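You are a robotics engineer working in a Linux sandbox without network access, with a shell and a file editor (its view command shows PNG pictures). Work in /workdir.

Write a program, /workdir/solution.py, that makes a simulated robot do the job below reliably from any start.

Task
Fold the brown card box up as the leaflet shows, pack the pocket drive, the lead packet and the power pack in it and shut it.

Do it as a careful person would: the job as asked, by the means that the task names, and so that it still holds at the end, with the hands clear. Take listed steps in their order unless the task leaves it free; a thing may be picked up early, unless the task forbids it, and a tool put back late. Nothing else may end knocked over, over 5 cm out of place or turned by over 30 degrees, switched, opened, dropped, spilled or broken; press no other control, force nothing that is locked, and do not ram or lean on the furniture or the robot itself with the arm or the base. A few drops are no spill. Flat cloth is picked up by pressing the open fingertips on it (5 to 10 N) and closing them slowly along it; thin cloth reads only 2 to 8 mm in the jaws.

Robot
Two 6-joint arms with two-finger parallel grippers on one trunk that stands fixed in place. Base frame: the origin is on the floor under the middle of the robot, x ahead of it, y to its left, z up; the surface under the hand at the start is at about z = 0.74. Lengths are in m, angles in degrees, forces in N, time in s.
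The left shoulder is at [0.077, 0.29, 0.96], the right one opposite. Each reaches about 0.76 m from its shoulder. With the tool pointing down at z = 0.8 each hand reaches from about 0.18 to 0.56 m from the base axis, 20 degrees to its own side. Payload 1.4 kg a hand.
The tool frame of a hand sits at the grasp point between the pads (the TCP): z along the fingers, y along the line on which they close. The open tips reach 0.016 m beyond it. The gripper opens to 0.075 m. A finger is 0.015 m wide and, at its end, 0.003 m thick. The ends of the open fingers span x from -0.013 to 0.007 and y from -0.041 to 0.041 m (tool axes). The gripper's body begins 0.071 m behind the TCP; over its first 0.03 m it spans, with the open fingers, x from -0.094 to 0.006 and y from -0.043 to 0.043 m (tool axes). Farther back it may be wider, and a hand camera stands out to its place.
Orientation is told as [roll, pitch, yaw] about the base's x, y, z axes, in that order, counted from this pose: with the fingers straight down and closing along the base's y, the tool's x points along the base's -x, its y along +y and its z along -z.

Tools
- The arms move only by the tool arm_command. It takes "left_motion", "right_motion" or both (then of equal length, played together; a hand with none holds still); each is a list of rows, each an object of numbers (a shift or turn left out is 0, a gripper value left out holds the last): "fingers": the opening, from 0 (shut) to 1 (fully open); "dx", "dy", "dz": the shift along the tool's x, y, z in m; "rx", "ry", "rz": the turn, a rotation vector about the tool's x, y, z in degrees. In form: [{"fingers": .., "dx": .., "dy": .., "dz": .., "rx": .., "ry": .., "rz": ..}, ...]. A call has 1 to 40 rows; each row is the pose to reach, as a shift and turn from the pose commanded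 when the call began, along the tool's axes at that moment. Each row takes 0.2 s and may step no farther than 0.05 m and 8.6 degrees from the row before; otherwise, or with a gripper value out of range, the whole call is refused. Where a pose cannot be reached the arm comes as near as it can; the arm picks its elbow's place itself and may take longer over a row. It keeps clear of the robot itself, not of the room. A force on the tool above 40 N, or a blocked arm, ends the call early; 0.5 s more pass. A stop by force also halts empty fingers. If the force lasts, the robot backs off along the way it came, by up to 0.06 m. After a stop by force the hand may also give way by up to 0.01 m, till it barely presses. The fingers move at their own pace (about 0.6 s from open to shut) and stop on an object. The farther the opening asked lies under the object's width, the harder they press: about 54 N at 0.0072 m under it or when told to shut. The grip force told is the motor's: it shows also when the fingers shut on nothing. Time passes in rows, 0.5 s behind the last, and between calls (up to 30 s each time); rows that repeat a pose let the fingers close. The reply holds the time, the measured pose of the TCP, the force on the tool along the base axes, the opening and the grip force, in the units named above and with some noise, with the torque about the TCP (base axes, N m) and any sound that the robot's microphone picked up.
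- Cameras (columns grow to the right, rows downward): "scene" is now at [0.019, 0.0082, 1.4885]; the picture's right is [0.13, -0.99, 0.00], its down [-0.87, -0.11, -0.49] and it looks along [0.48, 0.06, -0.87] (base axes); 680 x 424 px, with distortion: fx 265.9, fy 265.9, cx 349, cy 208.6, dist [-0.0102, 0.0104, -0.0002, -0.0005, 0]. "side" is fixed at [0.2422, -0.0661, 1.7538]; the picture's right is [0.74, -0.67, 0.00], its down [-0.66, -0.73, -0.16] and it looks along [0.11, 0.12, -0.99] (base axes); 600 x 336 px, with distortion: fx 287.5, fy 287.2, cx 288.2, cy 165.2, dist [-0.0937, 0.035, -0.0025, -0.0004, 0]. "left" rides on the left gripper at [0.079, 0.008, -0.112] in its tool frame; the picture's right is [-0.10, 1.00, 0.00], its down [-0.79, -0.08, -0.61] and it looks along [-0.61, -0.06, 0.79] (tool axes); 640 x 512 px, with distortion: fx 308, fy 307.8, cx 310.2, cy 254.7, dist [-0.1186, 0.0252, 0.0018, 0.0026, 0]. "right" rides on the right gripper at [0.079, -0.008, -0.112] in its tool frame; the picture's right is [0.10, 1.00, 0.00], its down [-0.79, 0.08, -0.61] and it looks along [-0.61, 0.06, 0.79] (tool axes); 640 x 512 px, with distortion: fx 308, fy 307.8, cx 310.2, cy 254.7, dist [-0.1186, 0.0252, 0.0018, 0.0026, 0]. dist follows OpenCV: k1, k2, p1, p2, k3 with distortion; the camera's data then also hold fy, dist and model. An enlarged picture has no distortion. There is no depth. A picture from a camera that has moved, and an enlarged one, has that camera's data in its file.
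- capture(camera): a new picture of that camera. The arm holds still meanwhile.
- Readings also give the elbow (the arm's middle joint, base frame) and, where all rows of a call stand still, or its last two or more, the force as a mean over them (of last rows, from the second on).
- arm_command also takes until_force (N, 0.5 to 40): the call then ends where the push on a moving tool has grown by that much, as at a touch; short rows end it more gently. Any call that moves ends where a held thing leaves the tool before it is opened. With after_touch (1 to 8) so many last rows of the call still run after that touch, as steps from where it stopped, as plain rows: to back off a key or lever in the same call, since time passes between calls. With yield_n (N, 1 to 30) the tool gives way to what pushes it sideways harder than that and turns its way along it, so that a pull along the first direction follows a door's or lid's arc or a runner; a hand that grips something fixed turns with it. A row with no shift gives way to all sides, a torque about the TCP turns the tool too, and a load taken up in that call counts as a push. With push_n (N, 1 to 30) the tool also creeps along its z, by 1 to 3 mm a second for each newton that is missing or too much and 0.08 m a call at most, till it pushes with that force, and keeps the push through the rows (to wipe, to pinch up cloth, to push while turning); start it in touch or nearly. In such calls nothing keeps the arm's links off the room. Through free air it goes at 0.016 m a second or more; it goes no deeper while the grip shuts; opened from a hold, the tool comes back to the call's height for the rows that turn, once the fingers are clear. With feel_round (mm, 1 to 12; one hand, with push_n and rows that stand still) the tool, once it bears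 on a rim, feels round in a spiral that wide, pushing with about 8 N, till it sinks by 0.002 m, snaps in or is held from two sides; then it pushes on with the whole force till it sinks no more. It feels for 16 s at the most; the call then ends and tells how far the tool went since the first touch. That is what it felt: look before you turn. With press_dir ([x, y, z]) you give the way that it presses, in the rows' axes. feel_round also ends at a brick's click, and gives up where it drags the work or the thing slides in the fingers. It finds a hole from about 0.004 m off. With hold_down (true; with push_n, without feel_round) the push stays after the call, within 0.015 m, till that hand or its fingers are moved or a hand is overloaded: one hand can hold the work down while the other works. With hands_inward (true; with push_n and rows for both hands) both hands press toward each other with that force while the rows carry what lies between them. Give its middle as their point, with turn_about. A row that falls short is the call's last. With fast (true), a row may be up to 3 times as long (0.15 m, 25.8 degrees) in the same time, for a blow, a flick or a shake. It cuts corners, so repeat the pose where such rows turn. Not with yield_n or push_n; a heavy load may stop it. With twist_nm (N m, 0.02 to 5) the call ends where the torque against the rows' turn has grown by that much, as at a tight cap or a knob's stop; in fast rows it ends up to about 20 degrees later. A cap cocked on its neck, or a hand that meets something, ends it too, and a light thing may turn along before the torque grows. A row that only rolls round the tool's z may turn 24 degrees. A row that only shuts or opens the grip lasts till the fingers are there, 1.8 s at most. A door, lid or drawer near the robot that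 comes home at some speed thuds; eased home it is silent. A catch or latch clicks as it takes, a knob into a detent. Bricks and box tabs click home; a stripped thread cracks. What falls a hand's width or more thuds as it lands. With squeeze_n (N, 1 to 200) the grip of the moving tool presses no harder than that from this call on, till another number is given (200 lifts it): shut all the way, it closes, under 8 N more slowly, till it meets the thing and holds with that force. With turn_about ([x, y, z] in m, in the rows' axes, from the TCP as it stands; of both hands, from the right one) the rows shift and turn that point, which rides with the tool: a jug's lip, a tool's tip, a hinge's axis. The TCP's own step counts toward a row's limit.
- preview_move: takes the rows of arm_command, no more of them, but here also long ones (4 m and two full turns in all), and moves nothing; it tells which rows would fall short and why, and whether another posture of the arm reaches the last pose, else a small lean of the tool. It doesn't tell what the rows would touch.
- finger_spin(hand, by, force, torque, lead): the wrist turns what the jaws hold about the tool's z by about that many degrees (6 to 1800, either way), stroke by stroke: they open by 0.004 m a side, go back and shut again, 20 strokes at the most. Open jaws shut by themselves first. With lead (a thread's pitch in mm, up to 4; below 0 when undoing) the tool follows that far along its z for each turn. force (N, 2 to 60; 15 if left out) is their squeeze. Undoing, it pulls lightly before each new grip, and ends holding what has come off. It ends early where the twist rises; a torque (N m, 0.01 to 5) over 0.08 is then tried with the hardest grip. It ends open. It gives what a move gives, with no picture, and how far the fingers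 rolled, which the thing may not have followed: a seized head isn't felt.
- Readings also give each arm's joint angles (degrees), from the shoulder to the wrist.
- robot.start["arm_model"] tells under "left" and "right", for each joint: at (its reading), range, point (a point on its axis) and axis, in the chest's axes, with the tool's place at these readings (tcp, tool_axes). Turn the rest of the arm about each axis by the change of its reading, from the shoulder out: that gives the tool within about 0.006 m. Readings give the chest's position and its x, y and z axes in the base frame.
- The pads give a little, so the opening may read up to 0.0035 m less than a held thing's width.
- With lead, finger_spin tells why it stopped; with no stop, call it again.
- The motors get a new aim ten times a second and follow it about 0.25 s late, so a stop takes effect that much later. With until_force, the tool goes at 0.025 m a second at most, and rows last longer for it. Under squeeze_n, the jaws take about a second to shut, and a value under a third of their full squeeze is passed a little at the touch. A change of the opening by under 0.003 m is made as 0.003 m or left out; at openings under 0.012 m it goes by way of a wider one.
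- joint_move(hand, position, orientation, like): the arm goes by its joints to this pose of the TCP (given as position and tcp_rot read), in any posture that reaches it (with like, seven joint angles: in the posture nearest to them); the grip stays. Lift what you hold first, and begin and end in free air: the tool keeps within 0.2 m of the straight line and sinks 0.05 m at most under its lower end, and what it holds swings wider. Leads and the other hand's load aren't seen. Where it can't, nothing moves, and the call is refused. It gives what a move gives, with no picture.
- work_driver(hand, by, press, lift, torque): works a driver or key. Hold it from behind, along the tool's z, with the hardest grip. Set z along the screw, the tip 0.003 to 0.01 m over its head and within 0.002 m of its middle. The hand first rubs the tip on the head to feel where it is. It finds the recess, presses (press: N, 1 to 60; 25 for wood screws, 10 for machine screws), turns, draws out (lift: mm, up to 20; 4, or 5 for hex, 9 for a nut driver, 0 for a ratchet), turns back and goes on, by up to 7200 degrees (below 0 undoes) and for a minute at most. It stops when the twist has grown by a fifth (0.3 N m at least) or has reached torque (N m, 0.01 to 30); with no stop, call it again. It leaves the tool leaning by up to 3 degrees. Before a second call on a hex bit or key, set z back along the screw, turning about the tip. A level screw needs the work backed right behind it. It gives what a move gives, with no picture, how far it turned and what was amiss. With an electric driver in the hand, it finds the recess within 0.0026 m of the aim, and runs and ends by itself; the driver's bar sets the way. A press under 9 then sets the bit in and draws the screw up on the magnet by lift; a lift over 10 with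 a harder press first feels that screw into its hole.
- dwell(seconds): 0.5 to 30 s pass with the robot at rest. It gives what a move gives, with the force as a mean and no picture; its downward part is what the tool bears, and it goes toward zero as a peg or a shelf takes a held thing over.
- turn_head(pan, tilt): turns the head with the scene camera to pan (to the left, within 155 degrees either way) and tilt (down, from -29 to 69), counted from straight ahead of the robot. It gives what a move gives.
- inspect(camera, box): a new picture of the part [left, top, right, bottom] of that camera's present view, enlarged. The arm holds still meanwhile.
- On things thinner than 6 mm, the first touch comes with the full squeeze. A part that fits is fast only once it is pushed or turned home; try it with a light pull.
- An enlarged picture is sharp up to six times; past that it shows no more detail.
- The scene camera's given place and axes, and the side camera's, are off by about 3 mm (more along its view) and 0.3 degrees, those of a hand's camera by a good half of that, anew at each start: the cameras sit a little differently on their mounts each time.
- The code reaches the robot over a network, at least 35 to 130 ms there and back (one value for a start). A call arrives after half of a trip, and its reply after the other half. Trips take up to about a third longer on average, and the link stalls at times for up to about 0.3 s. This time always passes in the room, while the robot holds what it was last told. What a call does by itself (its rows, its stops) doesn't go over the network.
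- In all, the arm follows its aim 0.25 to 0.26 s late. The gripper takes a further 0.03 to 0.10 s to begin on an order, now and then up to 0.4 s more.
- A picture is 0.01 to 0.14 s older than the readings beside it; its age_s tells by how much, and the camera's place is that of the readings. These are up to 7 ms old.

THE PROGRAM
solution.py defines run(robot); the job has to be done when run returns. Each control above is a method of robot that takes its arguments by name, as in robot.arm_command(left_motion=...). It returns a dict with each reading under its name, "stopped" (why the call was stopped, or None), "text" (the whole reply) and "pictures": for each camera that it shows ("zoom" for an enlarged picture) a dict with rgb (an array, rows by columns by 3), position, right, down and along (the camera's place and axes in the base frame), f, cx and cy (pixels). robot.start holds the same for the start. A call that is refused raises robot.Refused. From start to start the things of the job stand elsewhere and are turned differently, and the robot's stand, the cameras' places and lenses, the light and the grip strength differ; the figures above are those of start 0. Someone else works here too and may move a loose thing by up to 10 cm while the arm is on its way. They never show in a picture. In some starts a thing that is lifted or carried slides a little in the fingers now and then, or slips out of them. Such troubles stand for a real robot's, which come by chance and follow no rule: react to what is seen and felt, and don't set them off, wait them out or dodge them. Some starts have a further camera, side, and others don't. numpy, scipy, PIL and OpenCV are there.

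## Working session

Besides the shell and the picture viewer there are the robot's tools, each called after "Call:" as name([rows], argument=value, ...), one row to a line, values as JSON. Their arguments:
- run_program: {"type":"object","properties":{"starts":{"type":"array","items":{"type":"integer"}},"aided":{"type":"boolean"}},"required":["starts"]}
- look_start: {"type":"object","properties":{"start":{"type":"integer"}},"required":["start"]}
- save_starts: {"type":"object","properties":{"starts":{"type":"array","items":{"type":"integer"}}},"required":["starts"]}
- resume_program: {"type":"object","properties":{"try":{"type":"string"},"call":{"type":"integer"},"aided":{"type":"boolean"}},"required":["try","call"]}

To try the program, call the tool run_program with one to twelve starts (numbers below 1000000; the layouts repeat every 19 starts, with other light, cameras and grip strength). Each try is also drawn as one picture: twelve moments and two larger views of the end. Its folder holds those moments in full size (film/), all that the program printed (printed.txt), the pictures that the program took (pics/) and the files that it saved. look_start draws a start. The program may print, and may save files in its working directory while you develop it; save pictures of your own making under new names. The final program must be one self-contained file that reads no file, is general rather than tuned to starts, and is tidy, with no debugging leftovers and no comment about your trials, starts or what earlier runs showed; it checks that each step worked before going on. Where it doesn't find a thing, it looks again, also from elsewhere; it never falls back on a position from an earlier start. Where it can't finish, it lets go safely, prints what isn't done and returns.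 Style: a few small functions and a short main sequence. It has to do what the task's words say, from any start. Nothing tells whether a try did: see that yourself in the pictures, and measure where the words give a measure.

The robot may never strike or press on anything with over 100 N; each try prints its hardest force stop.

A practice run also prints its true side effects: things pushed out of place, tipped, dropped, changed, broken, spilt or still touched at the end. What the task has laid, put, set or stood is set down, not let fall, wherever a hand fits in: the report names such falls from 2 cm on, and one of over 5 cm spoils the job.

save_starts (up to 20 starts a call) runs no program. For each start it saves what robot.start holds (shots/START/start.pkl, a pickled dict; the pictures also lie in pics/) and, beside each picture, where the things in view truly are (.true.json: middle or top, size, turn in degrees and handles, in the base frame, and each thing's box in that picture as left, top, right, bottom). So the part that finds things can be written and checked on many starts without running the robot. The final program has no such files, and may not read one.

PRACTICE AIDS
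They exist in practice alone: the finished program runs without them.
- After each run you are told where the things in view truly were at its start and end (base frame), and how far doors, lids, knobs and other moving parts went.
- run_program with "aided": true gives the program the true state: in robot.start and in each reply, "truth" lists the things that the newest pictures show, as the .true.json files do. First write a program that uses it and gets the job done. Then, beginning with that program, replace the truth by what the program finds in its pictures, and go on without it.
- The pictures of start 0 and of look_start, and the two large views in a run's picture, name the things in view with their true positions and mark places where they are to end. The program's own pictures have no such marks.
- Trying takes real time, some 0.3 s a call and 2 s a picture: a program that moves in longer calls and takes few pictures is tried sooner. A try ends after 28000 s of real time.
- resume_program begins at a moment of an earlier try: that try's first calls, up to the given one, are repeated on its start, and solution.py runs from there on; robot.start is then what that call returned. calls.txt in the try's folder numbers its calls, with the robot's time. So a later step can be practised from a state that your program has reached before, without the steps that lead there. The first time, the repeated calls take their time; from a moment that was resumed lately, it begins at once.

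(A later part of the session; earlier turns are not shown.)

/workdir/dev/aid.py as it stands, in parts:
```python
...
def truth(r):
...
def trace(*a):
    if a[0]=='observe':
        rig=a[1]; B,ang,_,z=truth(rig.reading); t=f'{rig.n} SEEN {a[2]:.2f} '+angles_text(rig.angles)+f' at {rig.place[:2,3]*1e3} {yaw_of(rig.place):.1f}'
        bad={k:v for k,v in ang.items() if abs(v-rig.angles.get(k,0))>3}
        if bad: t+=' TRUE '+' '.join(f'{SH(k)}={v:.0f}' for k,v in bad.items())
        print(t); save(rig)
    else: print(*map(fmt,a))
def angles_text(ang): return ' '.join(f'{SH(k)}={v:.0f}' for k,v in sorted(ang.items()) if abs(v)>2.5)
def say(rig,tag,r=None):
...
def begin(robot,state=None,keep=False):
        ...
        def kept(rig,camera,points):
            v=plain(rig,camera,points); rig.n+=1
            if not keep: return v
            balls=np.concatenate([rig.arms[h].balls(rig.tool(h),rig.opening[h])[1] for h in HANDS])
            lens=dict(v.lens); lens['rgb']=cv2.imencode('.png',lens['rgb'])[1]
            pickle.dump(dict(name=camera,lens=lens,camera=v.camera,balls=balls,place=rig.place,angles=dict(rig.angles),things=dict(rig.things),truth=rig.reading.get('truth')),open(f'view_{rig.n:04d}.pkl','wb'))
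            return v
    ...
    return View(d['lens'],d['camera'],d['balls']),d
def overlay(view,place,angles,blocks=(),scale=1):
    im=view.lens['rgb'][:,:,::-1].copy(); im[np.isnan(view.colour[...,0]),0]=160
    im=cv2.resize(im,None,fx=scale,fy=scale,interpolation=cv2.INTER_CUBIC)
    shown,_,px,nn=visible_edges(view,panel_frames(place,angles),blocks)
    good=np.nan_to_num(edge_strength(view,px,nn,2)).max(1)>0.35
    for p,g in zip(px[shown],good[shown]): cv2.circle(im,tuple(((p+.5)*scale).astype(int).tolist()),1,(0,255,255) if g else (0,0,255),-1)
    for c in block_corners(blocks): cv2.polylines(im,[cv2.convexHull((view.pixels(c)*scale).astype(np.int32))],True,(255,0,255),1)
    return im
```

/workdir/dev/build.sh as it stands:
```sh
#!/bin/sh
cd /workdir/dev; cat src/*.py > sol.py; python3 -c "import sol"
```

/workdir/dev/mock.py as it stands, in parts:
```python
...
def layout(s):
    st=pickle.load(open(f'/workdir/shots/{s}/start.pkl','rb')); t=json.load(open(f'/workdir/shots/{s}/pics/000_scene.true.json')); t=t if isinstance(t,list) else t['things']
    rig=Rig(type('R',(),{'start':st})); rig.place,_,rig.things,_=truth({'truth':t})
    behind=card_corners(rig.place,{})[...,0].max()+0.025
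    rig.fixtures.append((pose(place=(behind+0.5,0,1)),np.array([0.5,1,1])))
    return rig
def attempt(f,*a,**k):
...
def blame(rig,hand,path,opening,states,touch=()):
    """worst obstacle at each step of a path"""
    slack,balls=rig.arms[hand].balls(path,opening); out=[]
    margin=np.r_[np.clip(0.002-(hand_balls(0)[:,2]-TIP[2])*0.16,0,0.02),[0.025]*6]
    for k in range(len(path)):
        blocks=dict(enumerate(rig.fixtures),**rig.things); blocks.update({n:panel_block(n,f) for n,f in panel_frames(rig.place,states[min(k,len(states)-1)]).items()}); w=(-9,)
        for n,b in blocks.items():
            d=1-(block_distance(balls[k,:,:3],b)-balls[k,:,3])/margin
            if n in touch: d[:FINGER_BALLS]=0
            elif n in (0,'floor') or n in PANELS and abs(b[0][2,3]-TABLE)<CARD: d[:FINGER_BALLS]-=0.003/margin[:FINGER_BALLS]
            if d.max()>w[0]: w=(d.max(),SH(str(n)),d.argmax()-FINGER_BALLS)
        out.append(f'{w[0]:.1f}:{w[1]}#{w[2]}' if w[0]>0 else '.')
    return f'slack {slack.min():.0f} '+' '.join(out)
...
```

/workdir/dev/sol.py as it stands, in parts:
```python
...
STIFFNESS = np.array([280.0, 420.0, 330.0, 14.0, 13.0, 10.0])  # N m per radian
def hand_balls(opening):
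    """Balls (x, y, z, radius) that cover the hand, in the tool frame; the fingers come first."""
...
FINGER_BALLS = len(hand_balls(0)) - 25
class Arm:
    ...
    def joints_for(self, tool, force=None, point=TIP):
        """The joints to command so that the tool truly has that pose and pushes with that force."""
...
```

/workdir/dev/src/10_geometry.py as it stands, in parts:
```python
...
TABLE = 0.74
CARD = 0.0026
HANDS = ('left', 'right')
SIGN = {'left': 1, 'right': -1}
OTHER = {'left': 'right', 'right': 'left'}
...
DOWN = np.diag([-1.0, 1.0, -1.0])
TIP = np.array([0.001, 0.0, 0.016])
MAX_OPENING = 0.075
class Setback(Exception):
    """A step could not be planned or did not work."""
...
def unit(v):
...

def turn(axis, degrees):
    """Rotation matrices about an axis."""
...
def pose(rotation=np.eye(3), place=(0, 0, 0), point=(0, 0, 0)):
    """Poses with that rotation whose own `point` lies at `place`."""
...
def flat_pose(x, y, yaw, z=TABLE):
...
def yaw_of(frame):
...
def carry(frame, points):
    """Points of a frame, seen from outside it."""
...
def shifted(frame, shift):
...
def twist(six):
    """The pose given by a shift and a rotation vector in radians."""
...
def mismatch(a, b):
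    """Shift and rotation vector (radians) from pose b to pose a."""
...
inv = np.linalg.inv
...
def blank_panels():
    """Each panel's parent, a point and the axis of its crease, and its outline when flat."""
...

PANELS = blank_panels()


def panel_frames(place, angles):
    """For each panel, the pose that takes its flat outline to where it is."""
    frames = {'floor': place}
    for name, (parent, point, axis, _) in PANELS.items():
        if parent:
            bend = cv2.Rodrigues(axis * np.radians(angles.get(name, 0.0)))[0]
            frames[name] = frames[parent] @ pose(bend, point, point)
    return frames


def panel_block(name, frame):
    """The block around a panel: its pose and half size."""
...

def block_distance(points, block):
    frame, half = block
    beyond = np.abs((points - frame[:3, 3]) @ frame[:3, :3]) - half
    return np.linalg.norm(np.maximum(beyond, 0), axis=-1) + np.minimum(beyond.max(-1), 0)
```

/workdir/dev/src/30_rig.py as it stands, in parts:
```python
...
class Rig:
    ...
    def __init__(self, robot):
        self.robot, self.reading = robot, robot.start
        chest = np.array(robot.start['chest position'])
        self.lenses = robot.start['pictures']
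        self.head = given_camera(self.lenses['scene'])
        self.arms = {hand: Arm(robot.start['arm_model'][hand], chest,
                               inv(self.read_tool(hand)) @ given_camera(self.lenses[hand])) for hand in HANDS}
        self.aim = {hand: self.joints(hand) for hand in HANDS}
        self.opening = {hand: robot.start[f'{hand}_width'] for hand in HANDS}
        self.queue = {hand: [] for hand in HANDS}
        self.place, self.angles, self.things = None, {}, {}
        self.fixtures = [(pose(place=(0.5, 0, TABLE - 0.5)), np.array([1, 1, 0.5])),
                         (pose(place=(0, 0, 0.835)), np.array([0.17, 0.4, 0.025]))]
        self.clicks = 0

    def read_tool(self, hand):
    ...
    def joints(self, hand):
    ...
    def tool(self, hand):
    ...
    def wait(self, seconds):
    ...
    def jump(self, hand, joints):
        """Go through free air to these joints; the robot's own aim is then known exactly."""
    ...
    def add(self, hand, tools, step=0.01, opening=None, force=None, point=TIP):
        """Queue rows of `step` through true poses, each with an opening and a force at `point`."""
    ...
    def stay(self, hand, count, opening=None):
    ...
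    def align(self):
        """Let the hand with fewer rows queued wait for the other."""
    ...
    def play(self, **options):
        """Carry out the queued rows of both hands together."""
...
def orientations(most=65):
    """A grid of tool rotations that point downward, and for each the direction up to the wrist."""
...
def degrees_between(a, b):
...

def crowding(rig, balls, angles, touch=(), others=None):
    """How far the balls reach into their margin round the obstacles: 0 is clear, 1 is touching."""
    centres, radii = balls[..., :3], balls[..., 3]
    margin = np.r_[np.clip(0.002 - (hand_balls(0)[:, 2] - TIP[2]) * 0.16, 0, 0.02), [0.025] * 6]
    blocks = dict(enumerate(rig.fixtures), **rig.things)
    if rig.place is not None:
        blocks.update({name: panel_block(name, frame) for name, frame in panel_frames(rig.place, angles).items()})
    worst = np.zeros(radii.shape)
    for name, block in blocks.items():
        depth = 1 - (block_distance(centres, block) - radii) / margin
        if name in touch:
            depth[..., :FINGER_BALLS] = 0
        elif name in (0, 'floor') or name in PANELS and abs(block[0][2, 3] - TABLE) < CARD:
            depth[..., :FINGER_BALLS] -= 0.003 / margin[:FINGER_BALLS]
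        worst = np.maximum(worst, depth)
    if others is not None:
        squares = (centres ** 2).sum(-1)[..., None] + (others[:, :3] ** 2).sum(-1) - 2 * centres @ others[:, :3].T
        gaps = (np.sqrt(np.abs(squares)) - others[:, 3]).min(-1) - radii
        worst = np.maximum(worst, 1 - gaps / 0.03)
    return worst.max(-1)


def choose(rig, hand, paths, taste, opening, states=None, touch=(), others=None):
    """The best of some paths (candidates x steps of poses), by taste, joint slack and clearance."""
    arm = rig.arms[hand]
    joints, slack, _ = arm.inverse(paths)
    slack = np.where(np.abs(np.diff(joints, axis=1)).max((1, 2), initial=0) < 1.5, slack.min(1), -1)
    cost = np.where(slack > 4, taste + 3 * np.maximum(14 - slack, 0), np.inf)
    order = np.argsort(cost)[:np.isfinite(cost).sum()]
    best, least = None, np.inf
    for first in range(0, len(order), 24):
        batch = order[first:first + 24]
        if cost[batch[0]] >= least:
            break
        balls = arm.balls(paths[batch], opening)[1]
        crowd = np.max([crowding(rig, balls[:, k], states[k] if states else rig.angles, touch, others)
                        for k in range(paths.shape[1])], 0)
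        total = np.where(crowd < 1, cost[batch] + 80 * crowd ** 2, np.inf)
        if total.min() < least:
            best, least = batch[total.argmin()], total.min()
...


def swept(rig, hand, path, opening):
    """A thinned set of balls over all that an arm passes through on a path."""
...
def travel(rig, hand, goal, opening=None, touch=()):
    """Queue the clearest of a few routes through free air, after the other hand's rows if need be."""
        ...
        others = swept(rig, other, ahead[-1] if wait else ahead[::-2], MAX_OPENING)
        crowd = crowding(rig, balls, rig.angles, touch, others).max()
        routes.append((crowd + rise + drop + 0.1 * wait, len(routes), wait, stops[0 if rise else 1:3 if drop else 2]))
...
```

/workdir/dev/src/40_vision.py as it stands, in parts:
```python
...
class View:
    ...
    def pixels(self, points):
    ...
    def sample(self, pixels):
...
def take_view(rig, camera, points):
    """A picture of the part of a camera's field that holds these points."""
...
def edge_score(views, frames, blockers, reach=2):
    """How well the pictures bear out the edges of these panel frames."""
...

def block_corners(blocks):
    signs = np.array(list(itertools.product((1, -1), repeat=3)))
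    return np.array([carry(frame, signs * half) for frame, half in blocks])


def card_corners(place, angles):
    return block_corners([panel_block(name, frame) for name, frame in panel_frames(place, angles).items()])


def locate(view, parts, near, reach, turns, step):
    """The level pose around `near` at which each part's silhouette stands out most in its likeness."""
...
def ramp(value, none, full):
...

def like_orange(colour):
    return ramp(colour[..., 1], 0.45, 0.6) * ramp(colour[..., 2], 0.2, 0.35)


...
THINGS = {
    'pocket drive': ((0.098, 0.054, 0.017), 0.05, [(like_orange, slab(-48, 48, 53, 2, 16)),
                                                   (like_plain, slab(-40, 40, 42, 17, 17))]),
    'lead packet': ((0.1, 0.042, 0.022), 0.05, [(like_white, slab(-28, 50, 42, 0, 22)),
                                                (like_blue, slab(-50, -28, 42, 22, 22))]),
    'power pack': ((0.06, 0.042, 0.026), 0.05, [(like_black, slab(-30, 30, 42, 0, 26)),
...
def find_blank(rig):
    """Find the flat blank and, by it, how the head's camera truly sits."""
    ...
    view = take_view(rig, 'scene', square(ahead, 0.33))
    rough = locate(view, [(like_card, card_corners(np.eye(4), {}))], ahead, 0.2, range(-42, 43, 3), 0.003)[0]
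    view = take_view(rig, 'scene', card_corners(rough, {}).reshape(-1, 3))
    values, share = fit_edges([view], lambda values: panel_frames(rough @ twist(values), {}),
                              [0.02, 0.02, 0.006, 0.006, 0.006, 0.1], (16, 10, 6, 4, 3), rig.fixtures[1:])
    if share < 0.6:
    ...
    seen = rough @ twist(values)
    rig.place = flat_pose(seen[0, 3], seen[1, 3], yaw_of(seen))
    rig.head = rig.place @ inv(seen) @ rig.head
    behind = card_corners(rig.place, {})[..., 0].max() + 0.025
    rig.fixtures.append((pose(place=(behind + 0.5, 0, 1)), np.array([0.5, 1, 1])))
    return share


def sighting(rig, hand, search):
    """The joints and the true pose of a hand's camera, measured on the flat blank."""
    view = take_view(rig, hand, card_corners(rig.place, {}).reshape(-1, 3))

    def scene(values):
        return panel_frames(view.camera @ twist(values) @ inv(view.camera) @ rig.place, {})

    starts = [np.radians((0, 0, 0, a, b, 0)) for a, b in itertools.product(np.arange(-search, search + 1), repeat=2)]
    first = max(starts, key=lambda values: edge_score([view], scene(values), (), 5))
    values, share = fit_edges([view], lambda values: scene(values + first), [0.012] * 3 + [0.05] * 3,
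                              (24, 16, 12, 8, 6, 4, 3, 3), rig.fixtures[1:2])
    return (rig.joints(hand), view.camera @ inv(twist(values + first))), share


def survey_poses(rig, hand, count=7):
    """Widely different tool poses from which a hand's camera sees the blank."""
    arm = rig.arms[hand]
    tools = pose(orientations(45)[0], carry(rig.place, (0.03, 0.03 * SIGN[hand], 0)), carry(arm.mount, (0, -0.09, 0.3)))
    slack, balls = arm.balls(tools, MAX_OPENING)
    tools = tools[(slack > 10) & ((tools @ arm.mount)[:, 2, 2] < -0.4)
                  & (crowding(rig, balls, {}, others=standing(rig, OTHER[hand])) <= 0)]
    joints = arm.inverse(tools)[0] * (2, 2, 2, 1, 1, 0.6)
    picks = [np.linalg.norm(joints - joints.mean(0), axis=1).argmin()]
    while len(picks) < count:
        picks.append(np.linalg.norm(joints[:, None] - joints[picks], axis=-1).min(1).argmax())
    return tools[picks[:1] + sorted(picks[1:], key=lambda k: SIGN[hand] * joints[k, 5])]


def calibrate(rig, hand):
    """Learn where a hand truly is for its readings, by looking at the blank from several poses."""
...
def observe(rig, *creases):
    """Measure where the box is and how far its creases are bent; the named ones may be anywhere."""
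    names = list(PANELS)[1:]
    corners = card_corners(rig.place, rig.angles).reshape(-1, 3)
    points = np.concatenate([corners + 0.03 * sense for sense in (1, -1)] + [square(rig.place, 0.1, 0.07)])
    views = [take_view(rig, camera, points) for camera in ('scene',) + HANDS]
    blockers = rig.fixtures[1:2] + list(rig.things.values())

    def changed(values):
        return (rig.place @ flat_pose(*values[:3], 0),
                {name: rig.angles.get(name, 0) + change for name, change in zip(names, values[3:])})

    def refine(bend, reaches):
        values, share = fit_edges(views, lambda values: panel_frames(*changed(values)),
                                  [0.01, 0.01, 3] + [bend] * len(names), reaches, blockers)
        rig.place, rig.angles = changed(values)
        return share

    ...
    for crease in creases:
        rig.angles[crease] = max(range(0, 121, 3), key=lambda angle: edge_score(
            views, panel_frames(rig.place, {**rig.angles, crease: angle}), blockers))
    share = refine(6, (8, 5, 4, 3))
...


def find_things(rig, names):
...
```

```bash
cd /workdir/dev && python3 - <<'E'
import re
def sub(path,pairs):
    s=open(path).read()
    for a,b in pairs:
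        assert a in s,(path,a)
        s=s.replace(a,b)
    open(path,'w').write(s)
sub('src/10_geometry.py',[('''def panel_frames(place, angles):
    """For each panel, the pose that takes its flat outline to where it is."""
    frames = {'floor': place}
    for name, (parent, point, axis, _) in PANELS.items():
        if parent:
            bend = cv2.Rodrigues(axis * np.radians(angles.get(name, 0.0)))[0]
            frames[name] = frames[parent] @ pose(bend, point, point)
    return frames
''','''CREASES = list(PANELS)[1:]


def flat_box(place):
    """The state of a box holds its floor's pose and each crease's angle."""
    return {'floor': place, **dict.fromkeys(CREASES, 0.0)}


def hinge(crease, angle):
    _, point, axis, _ = PANELS[crease]
    return pose(cv2.Rodrigues(axis * np.radians(angle))[0], point, point)


def panel_frames(box):
    """For each panel, the pose that takes its flat outline to where it is."""
    frames = {'floor': box['floor']}
    for name in CREASES:
        frames[name] = frames[PANELS[name][0]] @ hinge(name, box[name])
    return frames
'''),('PANELS = blank_panels()\n\n\n','PANELS = blank_panels()\n'),
('''def block_distance''','''def panel_blocks(box):
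    return {name: panel_block(name, frame) for name, frame in panel_frames(box).items()}


def between(low, high):
    """The block between two corners."""
    return pose(place=np.add(low, high) / 2), np.subtract(high, low) / 2


def block_corners(blocks):
    signs = np.array(list(itertools.product((1, -1), repeat=3)))
    return np.array([carry(frame, signs * half) for frame, half in blocks])


def card_corners(box):
    return block_corners(panel_blocks(box).values())


def block_distance''')])
sub('src/30_rig.py',[('''        self.place, self.angles, self.things = None, {}, {}
        self.fixtures = [(pose(place=(0.5, 0, TABLE - 0.5)), np.array([1, 1, 0.5])),
                         (pose(place=(0, 0, 0.835)), np.array([0.17, 0.4, 0.025]))]
        self.clicks = 0
''','''        self.box, self.mat, self.things, self.clicks = None, None, {}, 0
        self.fixtures = {'table': between((-1, -1, 0), (2, 1, TABLE)),
                         'plate': between((-0.2, -0.4, 0.81), (0.17, 0.4, 0.86)),
                         **{hand: between((0, 0.3 * s - 0.06, 0.86), (0.12, 0.3 * s + 0.06, 1)) for hand, s in SIGN.items()}}

    @property
    def place(self):
        return self.box['floor']
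'''),
('def crowding(rig, balls, angles, touch=(), others=None):','def crowding(rig, balls, box, touch=(), others=None):'),
('''    blocks = dict(enumerate(rig.fixtures), **rig.things)
    if rig.place is not None:
        blocks.update({name: panel_block(name, frame) for name, frame in panel_frames(rig.place, angles).items()})
''','''    blocks = {**rig.fixtures, **rig.things, **(panel_blocks(box) if box else {})}
'''),
("        elif name in (0, 'floor') or name in PANELS and abs(block[0][2, 3] - TABLE) < CARD:","        elif name == 'table' or name in PANELS and abs(block[0][2, 3] - TABLE) < CARD:"),
('states[k] if states else rig.angles','states[k] if states else rig.box'),
('crowding(rig, balls, rig.angles, touch, others).max()','crowding(rig, balls, rig.box, touch, others).max()'),
('''    cost = np.where(slack > 4, taste + 3 * np.maximum(14 - slack, 0), np.inf)
''','''    cramp = np.maximum(np.degrees(joints[..., 2]).max(1) - 150, 0)
    cost = np.where(slack > 4, taste + 3 * np.maximum(14 - slack, 0) + 2 * cramp, np.inf)
'''),
('np.where(crowd < 1, cost[batch] + 80 * crowd ** 2, np.inf)','np.where(crowd < 0.85, cost[batch] + 100 * crowd ** 2, np.inf)')])
sub('src/40_vision.py',[('''def block_corners(blocks):
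    signs = np.array(list(itertools.product((1, -1), repeat=3)))
    return np.array([carry(frame, signs * half) for frame, half in blocks])


def card_corners(place, angles):
    return block_corners([panel_block(name, frame) for name, frame in panel_frames(place, angles).items()])


''',''),
('card_corners(np.eye(4), {})','card_corners(flat_box(np.eye(4)))'),
('card_corners(rough, {})','card_corners(flat_box(rough))'),
('panel_frames(rough @ twist(values), {})','panel_frames(flat_box(rough @ twist(values)))'),
('(16, 10, 6, 4, 3), rig.fixtures[1:])',"(16, 10, 6, 4, 3), [rig.fixtures['plate']])"),
('rig.place = flat_pose(seen[0, 3], seen[1, 3], yaw_of(seen))','rig.box = flat_box(flat_pose(seen[0, 3], seen[1, 3], yaw_of(seen)))'),
('''    behind = card_corners(rig.place, {})[..., 0].max() + 0.025
    rig.fixtures.append((pose(place=(behind + 0.5, 0, 1)), np.array([0.5, 1, 1])))
    return share
''','''    return share


def fence_mat(rig, near, far, right, left):
    """Note the free part of the mat, and keep the hands off what stands round it."""
    rig.mat = near, far, right, left
    rig.fixtures.update(leaflet=between((far, -1, 0), (2, 1, 1.2)),
                        poster=between((far - 0.05, left + 0.02, 0), (2, 1, 1.2)),
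                        leads=between((0, left + 0.04, 0), (2, 1, TABLE + 0.01)),
                        hub=between((0, left + 0.14, 0), (2, 1, TABLE + 0.1)))


def find_mat(rig):
    """Measure the mat between its side edges and up to the leaflet behind the blank."""
    corners = card_corners(rig.box).reshape(-1, 3)
    xs, ys = (rig.place[i, 3] + np.arange(low, 0.42, 0.002) for i, low in enumerate((-0.1, -0.42)))
    ground = np.stack(np.meshgrid(xs, ys, [TABLE], indexing='ij'), -1)[:, :, 0]
    view = take_view(rig, 'scene', ground[::20, ::20].reshape(-1, 3))
    green = like_mat(view.sample(view.pixels(ground))) > 0.5
    across = ys[green[xs < corners[:, 0].max()].mean(0) > 0.15]
    middle = np.median(across[[0, -1]]) if len(across) else np.nan
    if not 0.45 < np.ptp(across if len(across) else 0) < 0.57:
        raise Setback('the mat is not in view')
    bare = green[:, np.abs(ys - middle) < 0.18].mean(1) < 0.15
    far = xs[(bare & (xs > corners[:, 0].max() - 0.01)).argmax()]
    fence_mat(rig, corners[:, 0].min(), max(far, corners[:, 0].max()), across[0], across[-1])
    TRACE('mat', np.array(rig.mat) * 1e3)
'''),
('''def like_orange''','''def like_mat(colour):
    return ramp(np.hypot(colour[..., 1], colour[..., 2]), 0.14, 0.08)


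def like_orange'''),
('''    view = take_view(rig, hand, card_corners(rig.place, {}).reshape(-1, 3))
''','''    view = take_view(rig, hand, card_corners(rig.box).reshape(-1, 3))
'''),
('panel_frames(view.camera @ twist(values) @ inv(view.camera) @ rig.place, {})','panel_frames(flat_box(view.camera @ twist(values) @ inv(view.camera) @ rig.place))'),
('(24, 16, 12, 8, 6, 4, 3, 3), rig.fixtures[1:2])',"(24, 16, 12, 8, 6, 4, 3, 3), [rig.fixtures['plate']])"),
('crowding(rig, balls, {}, others','crowding(rig, balls, rig.box, others'),
('''    names = list(PANELS)[1:]
    corners = card_corners(rig.place, rig.angles).reshape(-1, 3)
''','''    corners = card_corners(rig.box).reshape(-1, 3)
'''),
('rig.fixtures[1:2] + list(rig.things.values())',"[rig.fixtures['plate'], *rig.things.values()]"),
('''        return (rig.place @ flat_pose(*values[:3], 0),
                {name: rig.angles.get(name, 0) + change for name, change in zip(names, values[3:])})
''','''        return {'floor': rig.place @ flat_pose(*values[:3], 0),
                **{name: rig.box[name] + change for name, change in zip(CREASES, values[3:])}}
'''),
('panel_frames(*changed(values))','panel_frames(changed(values))'),
('[bend] * len(names)','[bend] * len(CREASES)'),
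('rig.place, rig.angles = changed(values)','rig.box = changed(values)'),
('''        rig.angles[crease] = max(range(0, 121, 3), key=lambda angle: edge_score(
            views, panel_frames(rig.place, {**rig.angles, crease: angle}), blockers))''','''        rig.box[crease] = max(range(0, 121, 3), key=lambda angle: edge_score(
            views, panel_frames({**rig.box, crease: angle}), blockers))'''),
])
sub('aid.py',[("angles_text(rig.angles)","angles_text(rig.box)"),("rig.angles.get(k,0)","rig.box[k]"),
("for k,v in sorted(ang.items()) if abs(v)>2.5)","for k,v in sorted(ang.items()) if k!='floor' and abs(v)>2.5)"),
("rig.place is not None","rig.box"),("place=rig.place,angles=dict(rig.angles)","box=rig.box and dict(rig.box)"),
("def overlay(view,place,angles,","def overlay(view,box,"),("panel_frames(place,angles)","panel_frames(box)")])
sub('mock.py',[("rig.place,_,rig.things,_=truth({'truth':t})","place,_,rig.things,_=truth({'truth':t}); rig.box=flat_box(place)"),
('''    behind=card_corners(rig.place,{})[...,0].max()+0.025
    rig.fixtures.append((pose(place=(behind+0.5,0,1)),np.array([0.5,1,1])))
''','''    C=card_corners(rig.box); fence_mat(rig,C[...,0].min(),max(C[...,0].max()+0.01,0.64),place[1,3]-0.255,place[1,3]+0.255)
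'''),
("blocks=dict(enumerate(rig.fixtures),**rig.things); blocks.update({n:panel_block(n,f) for n,f in panel_frames(rig.place,states[min(k,len(states)-1)]).items()})","blocks={**rig.fixtures,**rig.things,**panel_blocks(states[min(k,len(states)-1)])}"),
("n in (0,'floor') or","n=='table' or")])
E
cat > src/50_skills.py <<'E'
# ---------------------------------------------------------------- handling the card

ABOVE = 0.07
FLEX = 0.0002  # m per N that the fingertips give way unseen by the joints
PINCH = np.array([0, 0, 0.005])


def TRACE(*a):
    pass


def rest_pose(hand):
    return pose(turn(Z, -SIGN[hand] * 62) @ turn(Y, -33) @ DOWN, (0.3, SIGN[hand] * 0.28, 1.03))


def park(rig, *hands):
    for hand in hands:
        travel(rig, hand, rest_pose(hand))
    rig.play()


def finger_point(opening, side):
    """The end of one finger's pad, in the tool frame."""
    return TIP + np.multiply.outer(side * opening / 2, Y)


def set_on(tools, height, opening=0.0):
    """The poses moved up or down until the fingers' lowest point is at that height."""
    finger = hand_balls(opening)[:FINGER_BALLS]
    lowest = (carry(tools, finger[:, :3])[..., 2] - finger[:, 3]).min(-1)
    return pose(place=np.multiply.outer(height - lowest, Z)) @ tools


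def raised(tools, height=ABOVE):
    return shifted(tools, Z * height)


def bending(box, crease, angle, step=15):
    """States from a crease's present angle on to the given one."""
    return [{**box, crease: a} for a in np.linspace(box[crease], angle, int(abs(angle - box[crease]) / step) + 2)]


def frames_of(panel, states):
    return np.array([panel_frames(state)[panel] for state in states])


def follow(rig, hand, path, forces, points=TIP, openings=None, stride=3):
    """Follow a path against about these forces, learning from the lag how hard to push."""
    arm, extra, last = rig.arms[hand], 0 * Z, len(path) - 1
    points = np.broadcast_to(points, (len(path), 3))
    for k in list(range(len(path))) + [last]:
        force, point = forces[k] + extra, points[k]
        rig.add(hand, shifted(path[k], force * FLEX), 0.008, None if openings is None else openings[k], force, point)
        if (last - k) % stride == 0:
            rig.play()
            lag = carry(path[k], point) - carry(rig.tool(hand), point) + force * FLEX
            levers = arm.levers(rig.joints(hand), point)
            give = levers.T @ (levers / STIFFNESS[:, None]) + np.eye(3) * 0.0005
            extra = extra + 0.9 * np.linalg.solve(give, lag)
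            extra *= min(1, (1.5 + 0.4 * np.linalg.norm(forces[k])) / np.linalg.norm(extra))
            TRACE('push', k, lag * 1e3, force)


def plan_hold(rig, hand, panel, spots, others, states):
    """A pose in which the shut fingers press a panel down at one of the spots, clear of `others`."""
    grid, up = orientations(45)
    frame = panel_frames(states[0])[panel]
    spots = [(x, y + SIGN[hand] * shift, 0) for x, y in spots for shift in (0, 0.025, 0.05)]
    tools = np.concatenate([set_on(pose(grid, carry(frame, spot), TIP), TABLE + CARD) for spot in spots])
    taste = np.concatenate([0.5 * degrees_between(up, Z) + 8 * (i % 3 + i // 3) for i in range(len(spots))])
    paths = np.stack([raised(tools), tools, tools], 1)
    best, cost = choose(rig, hand, paths, taste, 0, [states[0], states[0], states[-1]], (panel,), others)
    return cost, tools[best]


def line_up(rig, hand, path, opening, states, panel='floor', spots=((0, 0),)):
    """Bring one hand to the start of its path and the other over a place to hold a panel down."""
    holder = OTHER[hand]
    hold = plan_hold(rig, holder, panel, spots, swept(rig, hand, path, opening), states)[1]
    travel(rig, holder, raised(hold), 0)
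    travel(rig, hand, path[0], opening)
    return hold


def press(rig, hand, hold, force=22):
    rig.add(hand, raised(hold, 0.008), 0.02)
    rig.add(hand, [raised(hold, 0.001), hold], 0.004, force=[0 * Z, -force * Z])
    rig.stay(OTHER[hand], len(rig.queue[hand]) - len(rig.queue[OTHER[hand]]) - 5)


def lift_off(rig, hand, hold):
    rig.align()
    rig.add(hand, hold, 0.01)
    rig.add(hand, raised(hold), 0.025)


def plan_pry(rig, hand, ear, spots, normal, angle=65):
    """The path on which one pad leans on a flat ear's edge and lifts it by friction."""
    opening, outward = 0.04, rig.place[:3, :3] @ unit((*normal, 0))
    along = np.cross(outward, Z)
    states = [{**rig.box, ear: a} for a in [0] * 3 + list(np.linspace(0, angle, 7))]
    frames = frames_of(ear, states)
    paths, taste, points = [], [], []
    for (rank, spot), side, lean, tilt in itertools.product(enumerate(spots), (1, -1), (15, 8), range(-45, 46, 5)):
        rotation = turn(along, -lean) @ turn(outward, tilt) @ np.array([side * np.cross(outward, -Z), side * outward, -Z]).T
        corner = 0.005 * np.sign(-rotation[2, 0]) * min(abs(tilt) / 10, 1)
        point = finger_point(opening, side) + X * corner
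        edge = carry(frames, (*spot, 0.0))
        edge[:3] += np.outer((0.007, 0.007, 0.005), outward) + np.outer((ABOVE, 0.007, 0), Z)
        paths.append(np.concatenate([pose(rotation, edge, point), [pose(rotation, edge[-1] + outward * 0.025, point)]]))
        taste.append(0.6 * abs(tilt) + 2 * (15 - lean) + 5 * rank)
        points.append(point)
    paths = np.array(paths)
    best, cost = choose(rig, hand, paths, np.array(taste), opening, states + [rig.box], (ear,))
    return cost, paths[best], points[best], frames[:, :3, :3] @ unit((*normal, 0)), frames[:, :3, 2]


def pry(rig, hand, ear, spots, normal, push=7.0, lift=1.5):
    _, path, point, outward, upward = plan_pry(rig, hand, ear, spots, normal)
    path = np.concatenate([path, [raised(path[-1], 0.04)]])
    hold = line_up(rig, hand, path, 0.04, [rig.box])
    press(rig, OTHER[hand], hold)
    rig.add(hand, path[1], 0.02)
    rig.play()
    rig.add(hand, path[[2, 3, 3]], 0.008, point=point,
            force=[-3 * Z, -3 * outward[3] - 4 * Z, -push * outward[3] - 4 * Z])
    rig.stay(hand, 2)
    share = np.minimum(np.linspace(0, 2.5, 7)[1:], 1)[:, None]
    rig.add(hand, path[4:10], 0.006, point=point, force=-push * outward[4:] + lift * share * upward[4:])
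    rig.stay(hand, 2)
    rig.add(hand, path[10:], 0.02)
    lift_off(rig, OTHER[hand], hold)
    park(rig, hand, OTHER[hand])


def overlap(panel, frame, tools, opening=0.0):
    """How far the fingers reach through a panel from below."""
    finger, outline = hand_balls(opening)[:FINGER_BALLS], PANELS[panel][3]
    local, radii = carry(inv(frame) @ tools, finger[:, :3]), finger[:, 3:]
    under = ((local[..., :2] > outline.min(0) - radii) & (local[..., :2] < outline.max(0) + radii)).all(-1)
    return np.where(under, local[..., 2] + radii[:, 0], -0.01).max(-1)


def plan_fold(rig, hand, panel, spots, states, prefer, touch=()):
    """The path on which the shut fingers get under a panel and push it through the states."""
    grid, up = orientations()
    frames = frames_of(panel, states)
    paths, taste = [], []
    for rank, spot in enumerate(spots):
        steps, gaps = [], []
        for frame in frames:
            tools = pose(grid, carry(frame, (*spot, 0.0)), TIP)
            gaps.append(overlap(panel, frame, tools))
            tools = pose(place=-np.outer(gaps[-1] + (0 if steps else 0.005), frame[:3, 2])) @ tools
            grounded = set_on(tools, TABLE + 0.0015)
            steps.append(np.where((grounded[:, 2, 3] > tools[:, 2, 3])[:, None, None], grounded, tools))
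        back = (up + 0.3 * frames[0, :3, :3] @ np.cross(PANELS[panel][2], Z) * -1) * (1, 1, 0)
        outside = pose(place=0.03 * unit(back + 1e-9)) @ steps[0]
        paths.append(np.stack([raised(outside), outside] + steps, 1))
        taste.append(0.5 * degrees_between(up, rig.place[:3, :3] @ prefer) + 1500 * np.mean(gaps, 0)
                     + 4000 * np.maximum(overlap(panel, frames[0], steps[0]), 0) + 5 * rank
                     + np.where(overlap(panel, frames[0], outside) > -0.004, np.inf, 0))
    paths = np.concatenate(paths)
    best, cost = choose(rig, hand, paths, np.concatenate(taste), 0, states[:1] * 2 + states, (panel, *touch))
    return cost, paths[best], frames[:, :3, 2]


def fold(rig, hand, panel, spots, states, prefer, force, dwell=4, touch=(), **holding):
    """Push a panel through the states, at last with that force, and let the crease set."""
    _, path, normals = plan_fold(rig, hand, panel, spots, states, prefer, touch)
    hold = line_up(rig, hand, np.concatenate([path, [raised(path[-1])]]), 0, states, **holding)
    press(rig, OTHER[hand], hold)
    rig.add(hand, path[1], 0.02)
    rig.add(hand, path[2], 0.008)
    follow(rig, hand, path[3:], normals[1:] * force * np.linspace(0.4, 1, len(normals) - 1)[:, None])
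    rig.wait(dwell)
    rig.add(hand, shifted(path[-1], -0.015 * normals[-1]), 0.008)
    rig.add(hand, raised(shifted(path[-1], -0.02 * normals[-1])), 0.015)
    lift_off(rig, OTHER[hand], hold)
    park(rig, hand, OTHER[hand])


def plan_pinch(rig, hand, panel, spots, states, swing=0, skews=(0,), touch=()):
    """The path on which the fingers pinch a panel and take it through the states.

    Where the panel swings round the line of the pinch, the hand follows only a part of that turn."""
    frames, paths, taste = frames_of(panel, states), [], []
    for (rank, spot), flip, skew, slip in itertools.product(enumerate(spots), (90, -90), skews,
                                                            (0.4, 0.6, 0.8) if swing else (0,)):
        turns = np.add.outer(np.arange(0.0, 360, 10), np.linspace(0, -slip * swing, len(states)))
        rotations = (frames[:, :3, :3] @ turn(PANELS[panel][2], skew)
                     @ turn(Z, turns.ravel()).reshape(*turns.shape, 3, 3) @ turn(X, flip))
        leans = degrees_between(-rotations[..., 2], Z)
        tools = pose(rotations, carry(frames, (*spot, CARD / 2)), PINCH)[leans.max(1) < 65]
        backed = tools[:, [0, -1]] @ pose(place=-0.05 * Z)
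        paths.append(np.concatenate([backed[:, :1], tools, backed[:, 1:]], 1))
        taste.append(0.3 * leans.max(1)[leans.max(1) < 65] + 2 * abs(skew) + 20 * slip + 5 * rank)
    paths = np.concatenate(paths)
    best, cost = choose(rig, hand, paths, np.concatenate(taste), 0.025, states[:1] + states + states[-1:], (panel, *touch))
    return cost, paths[best]


def take_hold(rig, hand, path, squeeze):
    rig.add(hand, path[1], 0.015)
    rig.align()
    rig.stay(hand, 4, 0)
    rig.play(squeeze_n=squeeze)


def let_go(rig, hand, tool):
    rig.add(hand, tool, 0.008)
    rig.stay(hand, 3, 0.025)
    rig.add(hand, tool @ pose(place=-0.05 * Z), 0.02)


def directions(path, point=PINCH):
    return unit(np.gradient(carry(path, point), axis=0))


def ear_spot(ear):
    return np.sign(PANELS[ear][3][0]) * (0.1036, 0.123)


def raise_side(rig, hand, angle, dwell):
    """Pinch a side's upright back ear and swing the side up by it."""
    side, ear = f'{hand} side', f'{hand} back ear'
    states = bending({**rig.box, ear: 90}, side, angle, 12)
    _, path = plan_pinch(rig, hand, ear, [ear_spot(ear)], states, SIGN[hand] * (rig.box[side] - angle), range(-20, 21, 10))
    hold = line_up(rig, hand, path, 0.025, states)
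    press(rig, OTHER[hand], hold)
    take_hold(rig, hand, path, 10)
    forces = directions(path[1:-1]) * np.linspace(4, 3 + angle / 15, len(states))[:, None]
    follow(rig, hand, path[2:-1], forces[1:], PINCH)
    rig.wait(dwell)
    rig.add(hand, path[-2:-4:-1], 0.008)
    let_go(rig, hand, path[max(len(path) - 5, 1)])
    lift_off(rig, OTHER[hand], hold)
    park(rig, hand, OTHER[hand])


def plan_move(rig, hand, panel, spots, goal, lift=0.0, touch=()):
    change = inv(rig.place) @ goal
    count = int(max(abs(yaw_of(change)) / 15, np.linalg.norm(change[:3, 3]) / 0.03)) + 2
    places = [rig.place @ flat_pose(*change[:2, 3] * s, yaw_of(change) * s, lift) for s in np.linspace(0, 1, count)]
    states = [{**rig.box, 'floor': place} for place in [rig.place, *places, goal]]
    return plan_pinch(rig, hand, panel, spots, states, touch=touch)


def move_box(rig, hand, panel, spots, goal, lift=0.0, touch=()):
    """Pinch an upright panel and move the whole box by it."""
    _, path = plan_move(rig, hand, panel, spots, goal, lift, touch)
    travel(rig, hand, path[0], 0.025)
    take_hold(rig, hand, path, 30)
    rig.add(hand, path[2:-1], 0.012)
    rig.stay(hand, 2)
    let_go(rig, hand, path[-2])
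    rig.box['floor'] = goal
    park(rig, hand)


def tipping(box, crease, angle):
    """States in which the floor swings up round a wall's crease while that wall stays on the table."""
    return [{**state, 'floor': box['floor'] @ hinge(crease, -state[crease])}
            for state in bending({**box, crease: 0}, crease, angle, 10)]


def tip_floor(rig, hand, panel, spots, wall, angle, force, dwell, touch=()):
    """Bend a flat wall's crease: one hand presses that wall down, the other swings the floor up."""
    states = tipping(rig.box, wall, angle)
    _, path = plan_pinch(rig, hand, panel, spots, states, touch=touch)
    hold = line_up(rig, hand, path, 0.025, states, wall, [(PANELS[wall][1][0] * 1.17, 0)])
    press(rig, OTHER[hand], hold)
    take_hold(rig, hand, path, 30)
    forces = directions(path[1:-1]) * force * np.linspace(0.4, 1, len(states))[:, None]
    follow(rig, hand, path[2:-1], forces[1:], PINCH)
    rig.wait(dwell)
    half = len(states) // 2 + 1
    rig.add(hand, path[-2:half - 1:-1], 0.012)
    lift_off(rig, OTHER[hand], hold)
    rig.align()
    rig.add(hand, path[half:0:-1], 0.012)
    let_go(rig, hand, path[1])
    park(rig, hand, OTHER[hand])


def plan_roll(rig, hand):
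    """The path on which the far finger rolls the inner wall over while the near one backs the front wall."""
    names = 'front wall', 'wall top', 'inner wall'
    first = np.array([rig.box[name] for name in names])
    bends = [np.maximum(first, angles) for angles in ((0, 0, 0), (72, 8, 6), (85, 18, 14), (92, 30, 25), (92, 42, 38),
                                                      (90, 54, 51), (90, 66, 64), (90, 78, 77), (90, 90, 90))]
    states = [{**rig.box, **dict(zip(names, angles))} for angles in bends]
    frames, rolled = frames_of('inner wall', states), np.array([angles[1:].sum() for angles in bends])
    plans = []
    for side, tilt, lean, shift in itertools.product((1, -1), (20, 10), range(-30, 31, 10), (0, 0.02)):
        rotations = (rig.place[:3, :3] @ turn(X, lean) @ turn(Y, -tilt * np.clip((180 - rolled) / 70, 0, 1))
                     @ turn(Z, -90 * side) @ DOWN)
        spots = carry(frames, (-0.152, SIGN[hand] * shift, -0.001))
        ahead = rotations[:, :, 1] * side
        spots -= ahead * 0.003 * np.clip((90 - rolled[:, None]) / 60, 0, 1)
        spots[0] -= frames[0, :3, 2] * 0.012
        behind = carry(inv(rig.place), spots)[:, 0] - (-0.0755 - 0.012 * np.clip((125 - rolled) / 50, 0, 1))
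        openings = np.maximum(behind / (ahead @ rig.place[:3, 0]), 0.006)
        points = finger_point(openings, side)
        tools = pose(rotations, spots, points)
        outside = shifted(tools[0], -0.008 * rig.place[:3, 0])
        path = np.concatenate([[raised(outside, 0.04), outside], tools, [raised(tools[-1])]])
        plans.append((path, openings, points, 0.5 * abs(lean) + (20 - tilt) + 300 * shift))
    paths, _, _, taste = map(np.array, zip(*plans))
    best, cost = choose(rig, hand, paths, taste, 0.03, states[:1] * 2 + states + states[-1:], (*names, 'floor'))
    return cost, *plans[best][:3], states


def roll_over(rig, hand):
    _, path, openings, points, states = plan_roll(rig, hand)
    hold = line_up(rig, hand, path, openings[0], states, spots=((0.055, 0), (0.04, 0)))
    press(rig, OTHER[hand], hold)
    rig.add(hand, path[1:3], 0.012)
    forces = np.array([(1.5, 0, 1), (3, 0, 0), (4, 0, -2), (3, 0, -5), (2, 0, -7), (0, 0, -7), (0, 0, -5), (0, 0, -3)])
    follow(rig, hand, path[3:-1], forces @ rig.place[:3, :3].T, points[1:], openings[1:], 1)
    rig.stay(hand, 5, 0.004)
    rig.play(squeeze_n=25)
    TRACE('rolled', rig.reading[f'{hand}_width'], rig.clicks)
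    rig.stay(hand, 3, 0.025)
    rig.add(hand, path[-1], 0.015)
    lift_off(rig, OTHER[hand], hold)
    park(rig, hand, OTHER[hand])


# ---------------------------------------------------------------- handling the things

def plan_carry(rig, hand, name, goals, lift):
    """Tool poses to take a thing up and to set it down at one of the goals, and its width there."""
    frame, half = rig.things[name]
    paths, taste, widths = [], [], []
    for yaw, pitch in itertools.product(range(0, 360, 90), range(-50, 51, 5)):
        width = 2 * half[0 if yaw % 180 else 1]
        if width < MAX_OPENING - 0.012:
            grasp = set_on(frame @ pose(turn(Z, yaw) @ turn(Y, pitch) @ DOWN, point=(0, 0, 0.008)), TABLE + 0.005)
            for (rank, goal), half_turn in itertools.product(enumerate(goals), (0, 180)):
                drop = goal @ pose(turn(Z, half_turn), Z * half[2]) @ inv(frame) @ grasp
                paths.append([raised(grasp), grasp, raised(grasp, lift), raised(drop, lift), drop, raised(drop)])
                swing = np.degrees(np.linalg.norm(mismatch(drop, grasp)[3:]))
                taste.append(0.8 * abs(pitch) + 0.1 * swing + 3 * rank + 1000 * (width - 2 * half[1]))
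                widths.append(width)
    paths, plans = np.array(paths), []
    for width in set(widths):
        try:
            best, cost = choose(rig, hand, paths, np.where(np.array(widths) == width, taste, np.inf),
                                width + 0.008, touch=(name,))
            plans.append((cost, width, paths[best]))
        except Setback:
            pass
    if not plans:
        raise Setback(f'the {hand} hand cannot take the {name}')
    return min(plans, key=lambda plan: plan[0])


def move_thing(rig, hand, name, goals, lift):
    _, width, path = plan_carry(rig, hand, name, goals, lift)
    travel(rig, hand, path[0], min(width + 0.025, MAX_OPENING))
    rig.add(hand, path[1], 0.015)
    rig.stay(hand, 5, 0)
    rig.play(squeeze_n=12)
    TRACE('grip', name, width, rig.reading[f'{hand}_width'])
    rig.add(hand, path[2:5], 0.015)
    rig.stay(hand, 2)
    rig.stay(hand, 3, width + 0.008)
    rig.add(hand, path[5], 0.02)
    rig.things[name] = path[4] @ inv(path[1]) @ rig.things[name][0], rig.things[name][1]
    park(rig, hand)
E
cat > src/60_main.py <<'E'


# ---------------------------------------------------------------- the job

def work_place(rig):
    """Where the blank is folded: straight, in the middle of the mat, as far from the robot's stand as need be."""
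    near, far, right, left = rig.mat
    return flat_pose(min(max(0.37, near + 0.135), far - 0.3), (right + left) / 2, 0)


def footprint(frame, half):
    return carry(frame, np.array(list(itertools.product(*(np.linspace(-h, h, 5) for h in half[:2]), [0]))))


def room_round(rig, name, frame):
    """How much more room than it needs a thing would have there, from the card and the other things."""
    points = footprint(frame, rig.things[name][1])
    now, later = (min(block_distance(points, block).min() for block in panel_blocks(flat_box(place)).values())
                  for place in (rig.place, work_place(rig)))
    others = min(block_distance(points, block).min() for other, block in rig.things.items() if other != name)
    return min(now - 0.025, later - 0.07, others - 0.015)


def make_room(rig):
    """Set the things that lie near the blank at the mat's edges."""
    near, far, right, left = rig.mat
    for name, (frame, _) in list(rig.things.items()):
        if room_round(rig, name, frame) < 0:
            hand, edge = ('left', left) if frame[1, 3] > rig.place[1, 3] else ('right', right)
            xs = sorted(np.arange(max(near + 0.06, 0.27), far - 0.09, 0.02), key=lambda x: abs(x - frame[0, 3]))
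            goals = [flat_pose(x, edge - SIGN[hand] * 0.005, 0) for x in xs]
            move_thing(rig, hand, name, [goal for goal in goals if room_round(rig, name, goal) > 0][:6], 0.015)


def fold_back_ear(rig, hand):
    ear, s = f'{hand} back ear', SIGN[hand]
    if rig.box[ear] < 10:
        pry(rig, hand, ear, [(0.111, 0.1328 * s)], (0.46, 0.89 * s))
    else:
        fold(rig, hand, ear, [(0.11, 0.12 * s)], bending(rig.box, ear, 160, 20), unit((0.5, 0.3 * s, 1)), 2)
    observe(rig, ear)


def fold_front_ear(rig, hand):
    ear, side, s = f'{hand} front ear', f'{hand} side', SIGN[hand]
    if rig.box[side] < 15:
        raise_side(rig, hand, 60, 0.5)
        observe(rig, side)
    else:
        fold(rig, hand, ear, [(-0.114, 0.12 * s)], bending(rig.box, ear, 160, 20), unit((-0.5, 0.3 * s, 1)), 2)
        observe(rig, ear)


def prepare(rig):
    for hand in HANDS:
        rig.jump(hand, rig.arms[hand].joints_for(rest_pose(hand)))
    find_blank(rig)
    find_mat(rig)
    find_things(rig, THINGS)
    for hand in HANDS:
        calibrate(rig, hand)
    rig.play()
E
./build.sh; cat > /tmp/p.py <<'E'
import sys; sys.path.insert(0,'/workdir/dev')
from mock import *
def canon(cx,cy,**ang):
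    rig=layout(0); rig.box={**flat_box(flat_pose(cx,cy,0)),**ang}; fence_mat(rig,cx-0.17,cx+0.3,cy-0.255,cy+0.255)
    for n,(u,v) in {'pocket drive':(-0.02,-0.25),'lead packet':(0.12,-0.25),'power pack':(0.05,0.25)}.items():
        rig.things[n]=flat_pose(cx+u,cy+v,0,TABLE+rig.things[n][1][2]),rig.things[n][1]
    return rig
def both(rig,hand,plan,opening,states,panel='floor',spots=((0,0),)):
    try: r=plan()
    except Setback: return '    -   '
    return f'{r[0]:4.0f}/'+attempt(plan_hold,rig,OTHER[hand],panel,spots,swept(rig,hand,r[1],opening),states)[1:]
E
cat > /tmp/q.py <<'E'
exec(open('/tmp/p.py').read())
EARS={f'{h} {e} ear':90 for h in HANDS for e in('front','back')}
print('            pry      foldB    side60   foldF    side92   tip      wall     roll')
for cx,cy in((.34,0),(.34,.08),(.37,-.06),(.43,-.1)):
  for h in HANDS:
    s=SIGN[h]; B=f'{h} back ear'; F=f'{h} front ear'; S=f'{h} side'; o=[]; t0=time.time()
    r=canon(cx,cy); o.append(both(r,h,lambda:plan_pry(r,h,B,[(0.111,0.1328*s)],(0.46,0.89*s)),.04,[r.box]))
    r=canon(cx,cy,**{B:15}); st=bending(r.box,B,160,20); o.append(both(r,h,lambda:plan_fold(r,h,B,[(0.11,0.12*s)],st,unit((0.5,0.3*s,1))),0,st))
    r=canon(cx,cy,**{B:90}); st=bending(r.box,S,60,12); o.append(both(r,h,lambda:plan_pinch(r,h,B,[ear_spot(B)],st,-s*60,range(-20,21,10)),.025,st))
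    r=canon(cx,cy,**{B:90,S:21}); st=bending(r.box,F,160,20); o.append(both(r,h,lambda:plan_fold(r,h,F,[(-0.114,0.12*s)],st,unit((-0.5,0.3*s,1))),0,st))
    r=canon(cx,cy,**EARS,**{'left side':21,'right side':21}); st=bending(r.box,S,92,12); o.append(both(r,h,lambda:plan_pinch(r,h,B,[ear_spot(B)],st,-s*71,range(-20,21,10)),.025,st))
    U={**EARS,'left side':52,'right side':52}
    r=canon(cx,cy,**U); st=tipping(r.box,'front wall',45); o.append(both(r,h,lambda:plan_pinch(r,h,B,[ear_spot(B)],st),.025,st,'front wall',[(-.0866,0)]))
    r=canon(cx,cy,**U,**{'front wall':20}); st=bending(r.box,'front wall',100,20); o.append(both(r,h,lambda:plan_fold(r,h,'front wall',[(-0.11,0.088*s)],st,unit((-0.3,0.6*s,1)),('wall top','inner wall')),0,st))
    r=canon(cx,cy,**U,**{'front wall':55}); o.append(both(r,h,lambda:plan_roll(r,h),.03,[r.box],'floor',((0.055,0),(0.04,0))))
    print(cx,f'{cy:5}',h[0],*o,f'{time.time()-t0:.0f}s')
E
python3 /tmp/q.py
```

```text
            pry      foldB    side60   foldF    side92   tip      wall     roll
0.34     0 l    0/  0   39/  5   16/ 19   76/  2   18/ 26   14/  -     -        -    9s
0.34     0 r    0/  0   40/  5   16/ 19   79/ 11   18/ 26   14/  -     -        -    9s
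0.34  0.08 l    0/  0   40/  6   14/ 19   74/ 11   15/ 30   14/  -     -        -    7s
0.34  0.08 r    3/  0   40/  0   20/ 13   98/  0   22/ 16   14/  -     -        -    8s
0.37 -0.06 l    6/  0   51/  0   20/ 14   64/  5   22/ 16   14/  -  130/  0     -    7s
0.37 -0.06 r    0/  0   44/  0   14/ 19   64/  5   17/ 30   14/  -     -        -    7s
0.43  -0.1 l   15/  0   69/  0   28/  7   38/  0   44/ 11   15/ 28  120/  0   10/ 30 8s
0.43  -0.1 r    9/  7   67/  7   17/ 18   41/ 11   18/ 29   14/ 40     -       0/  - 8s
```

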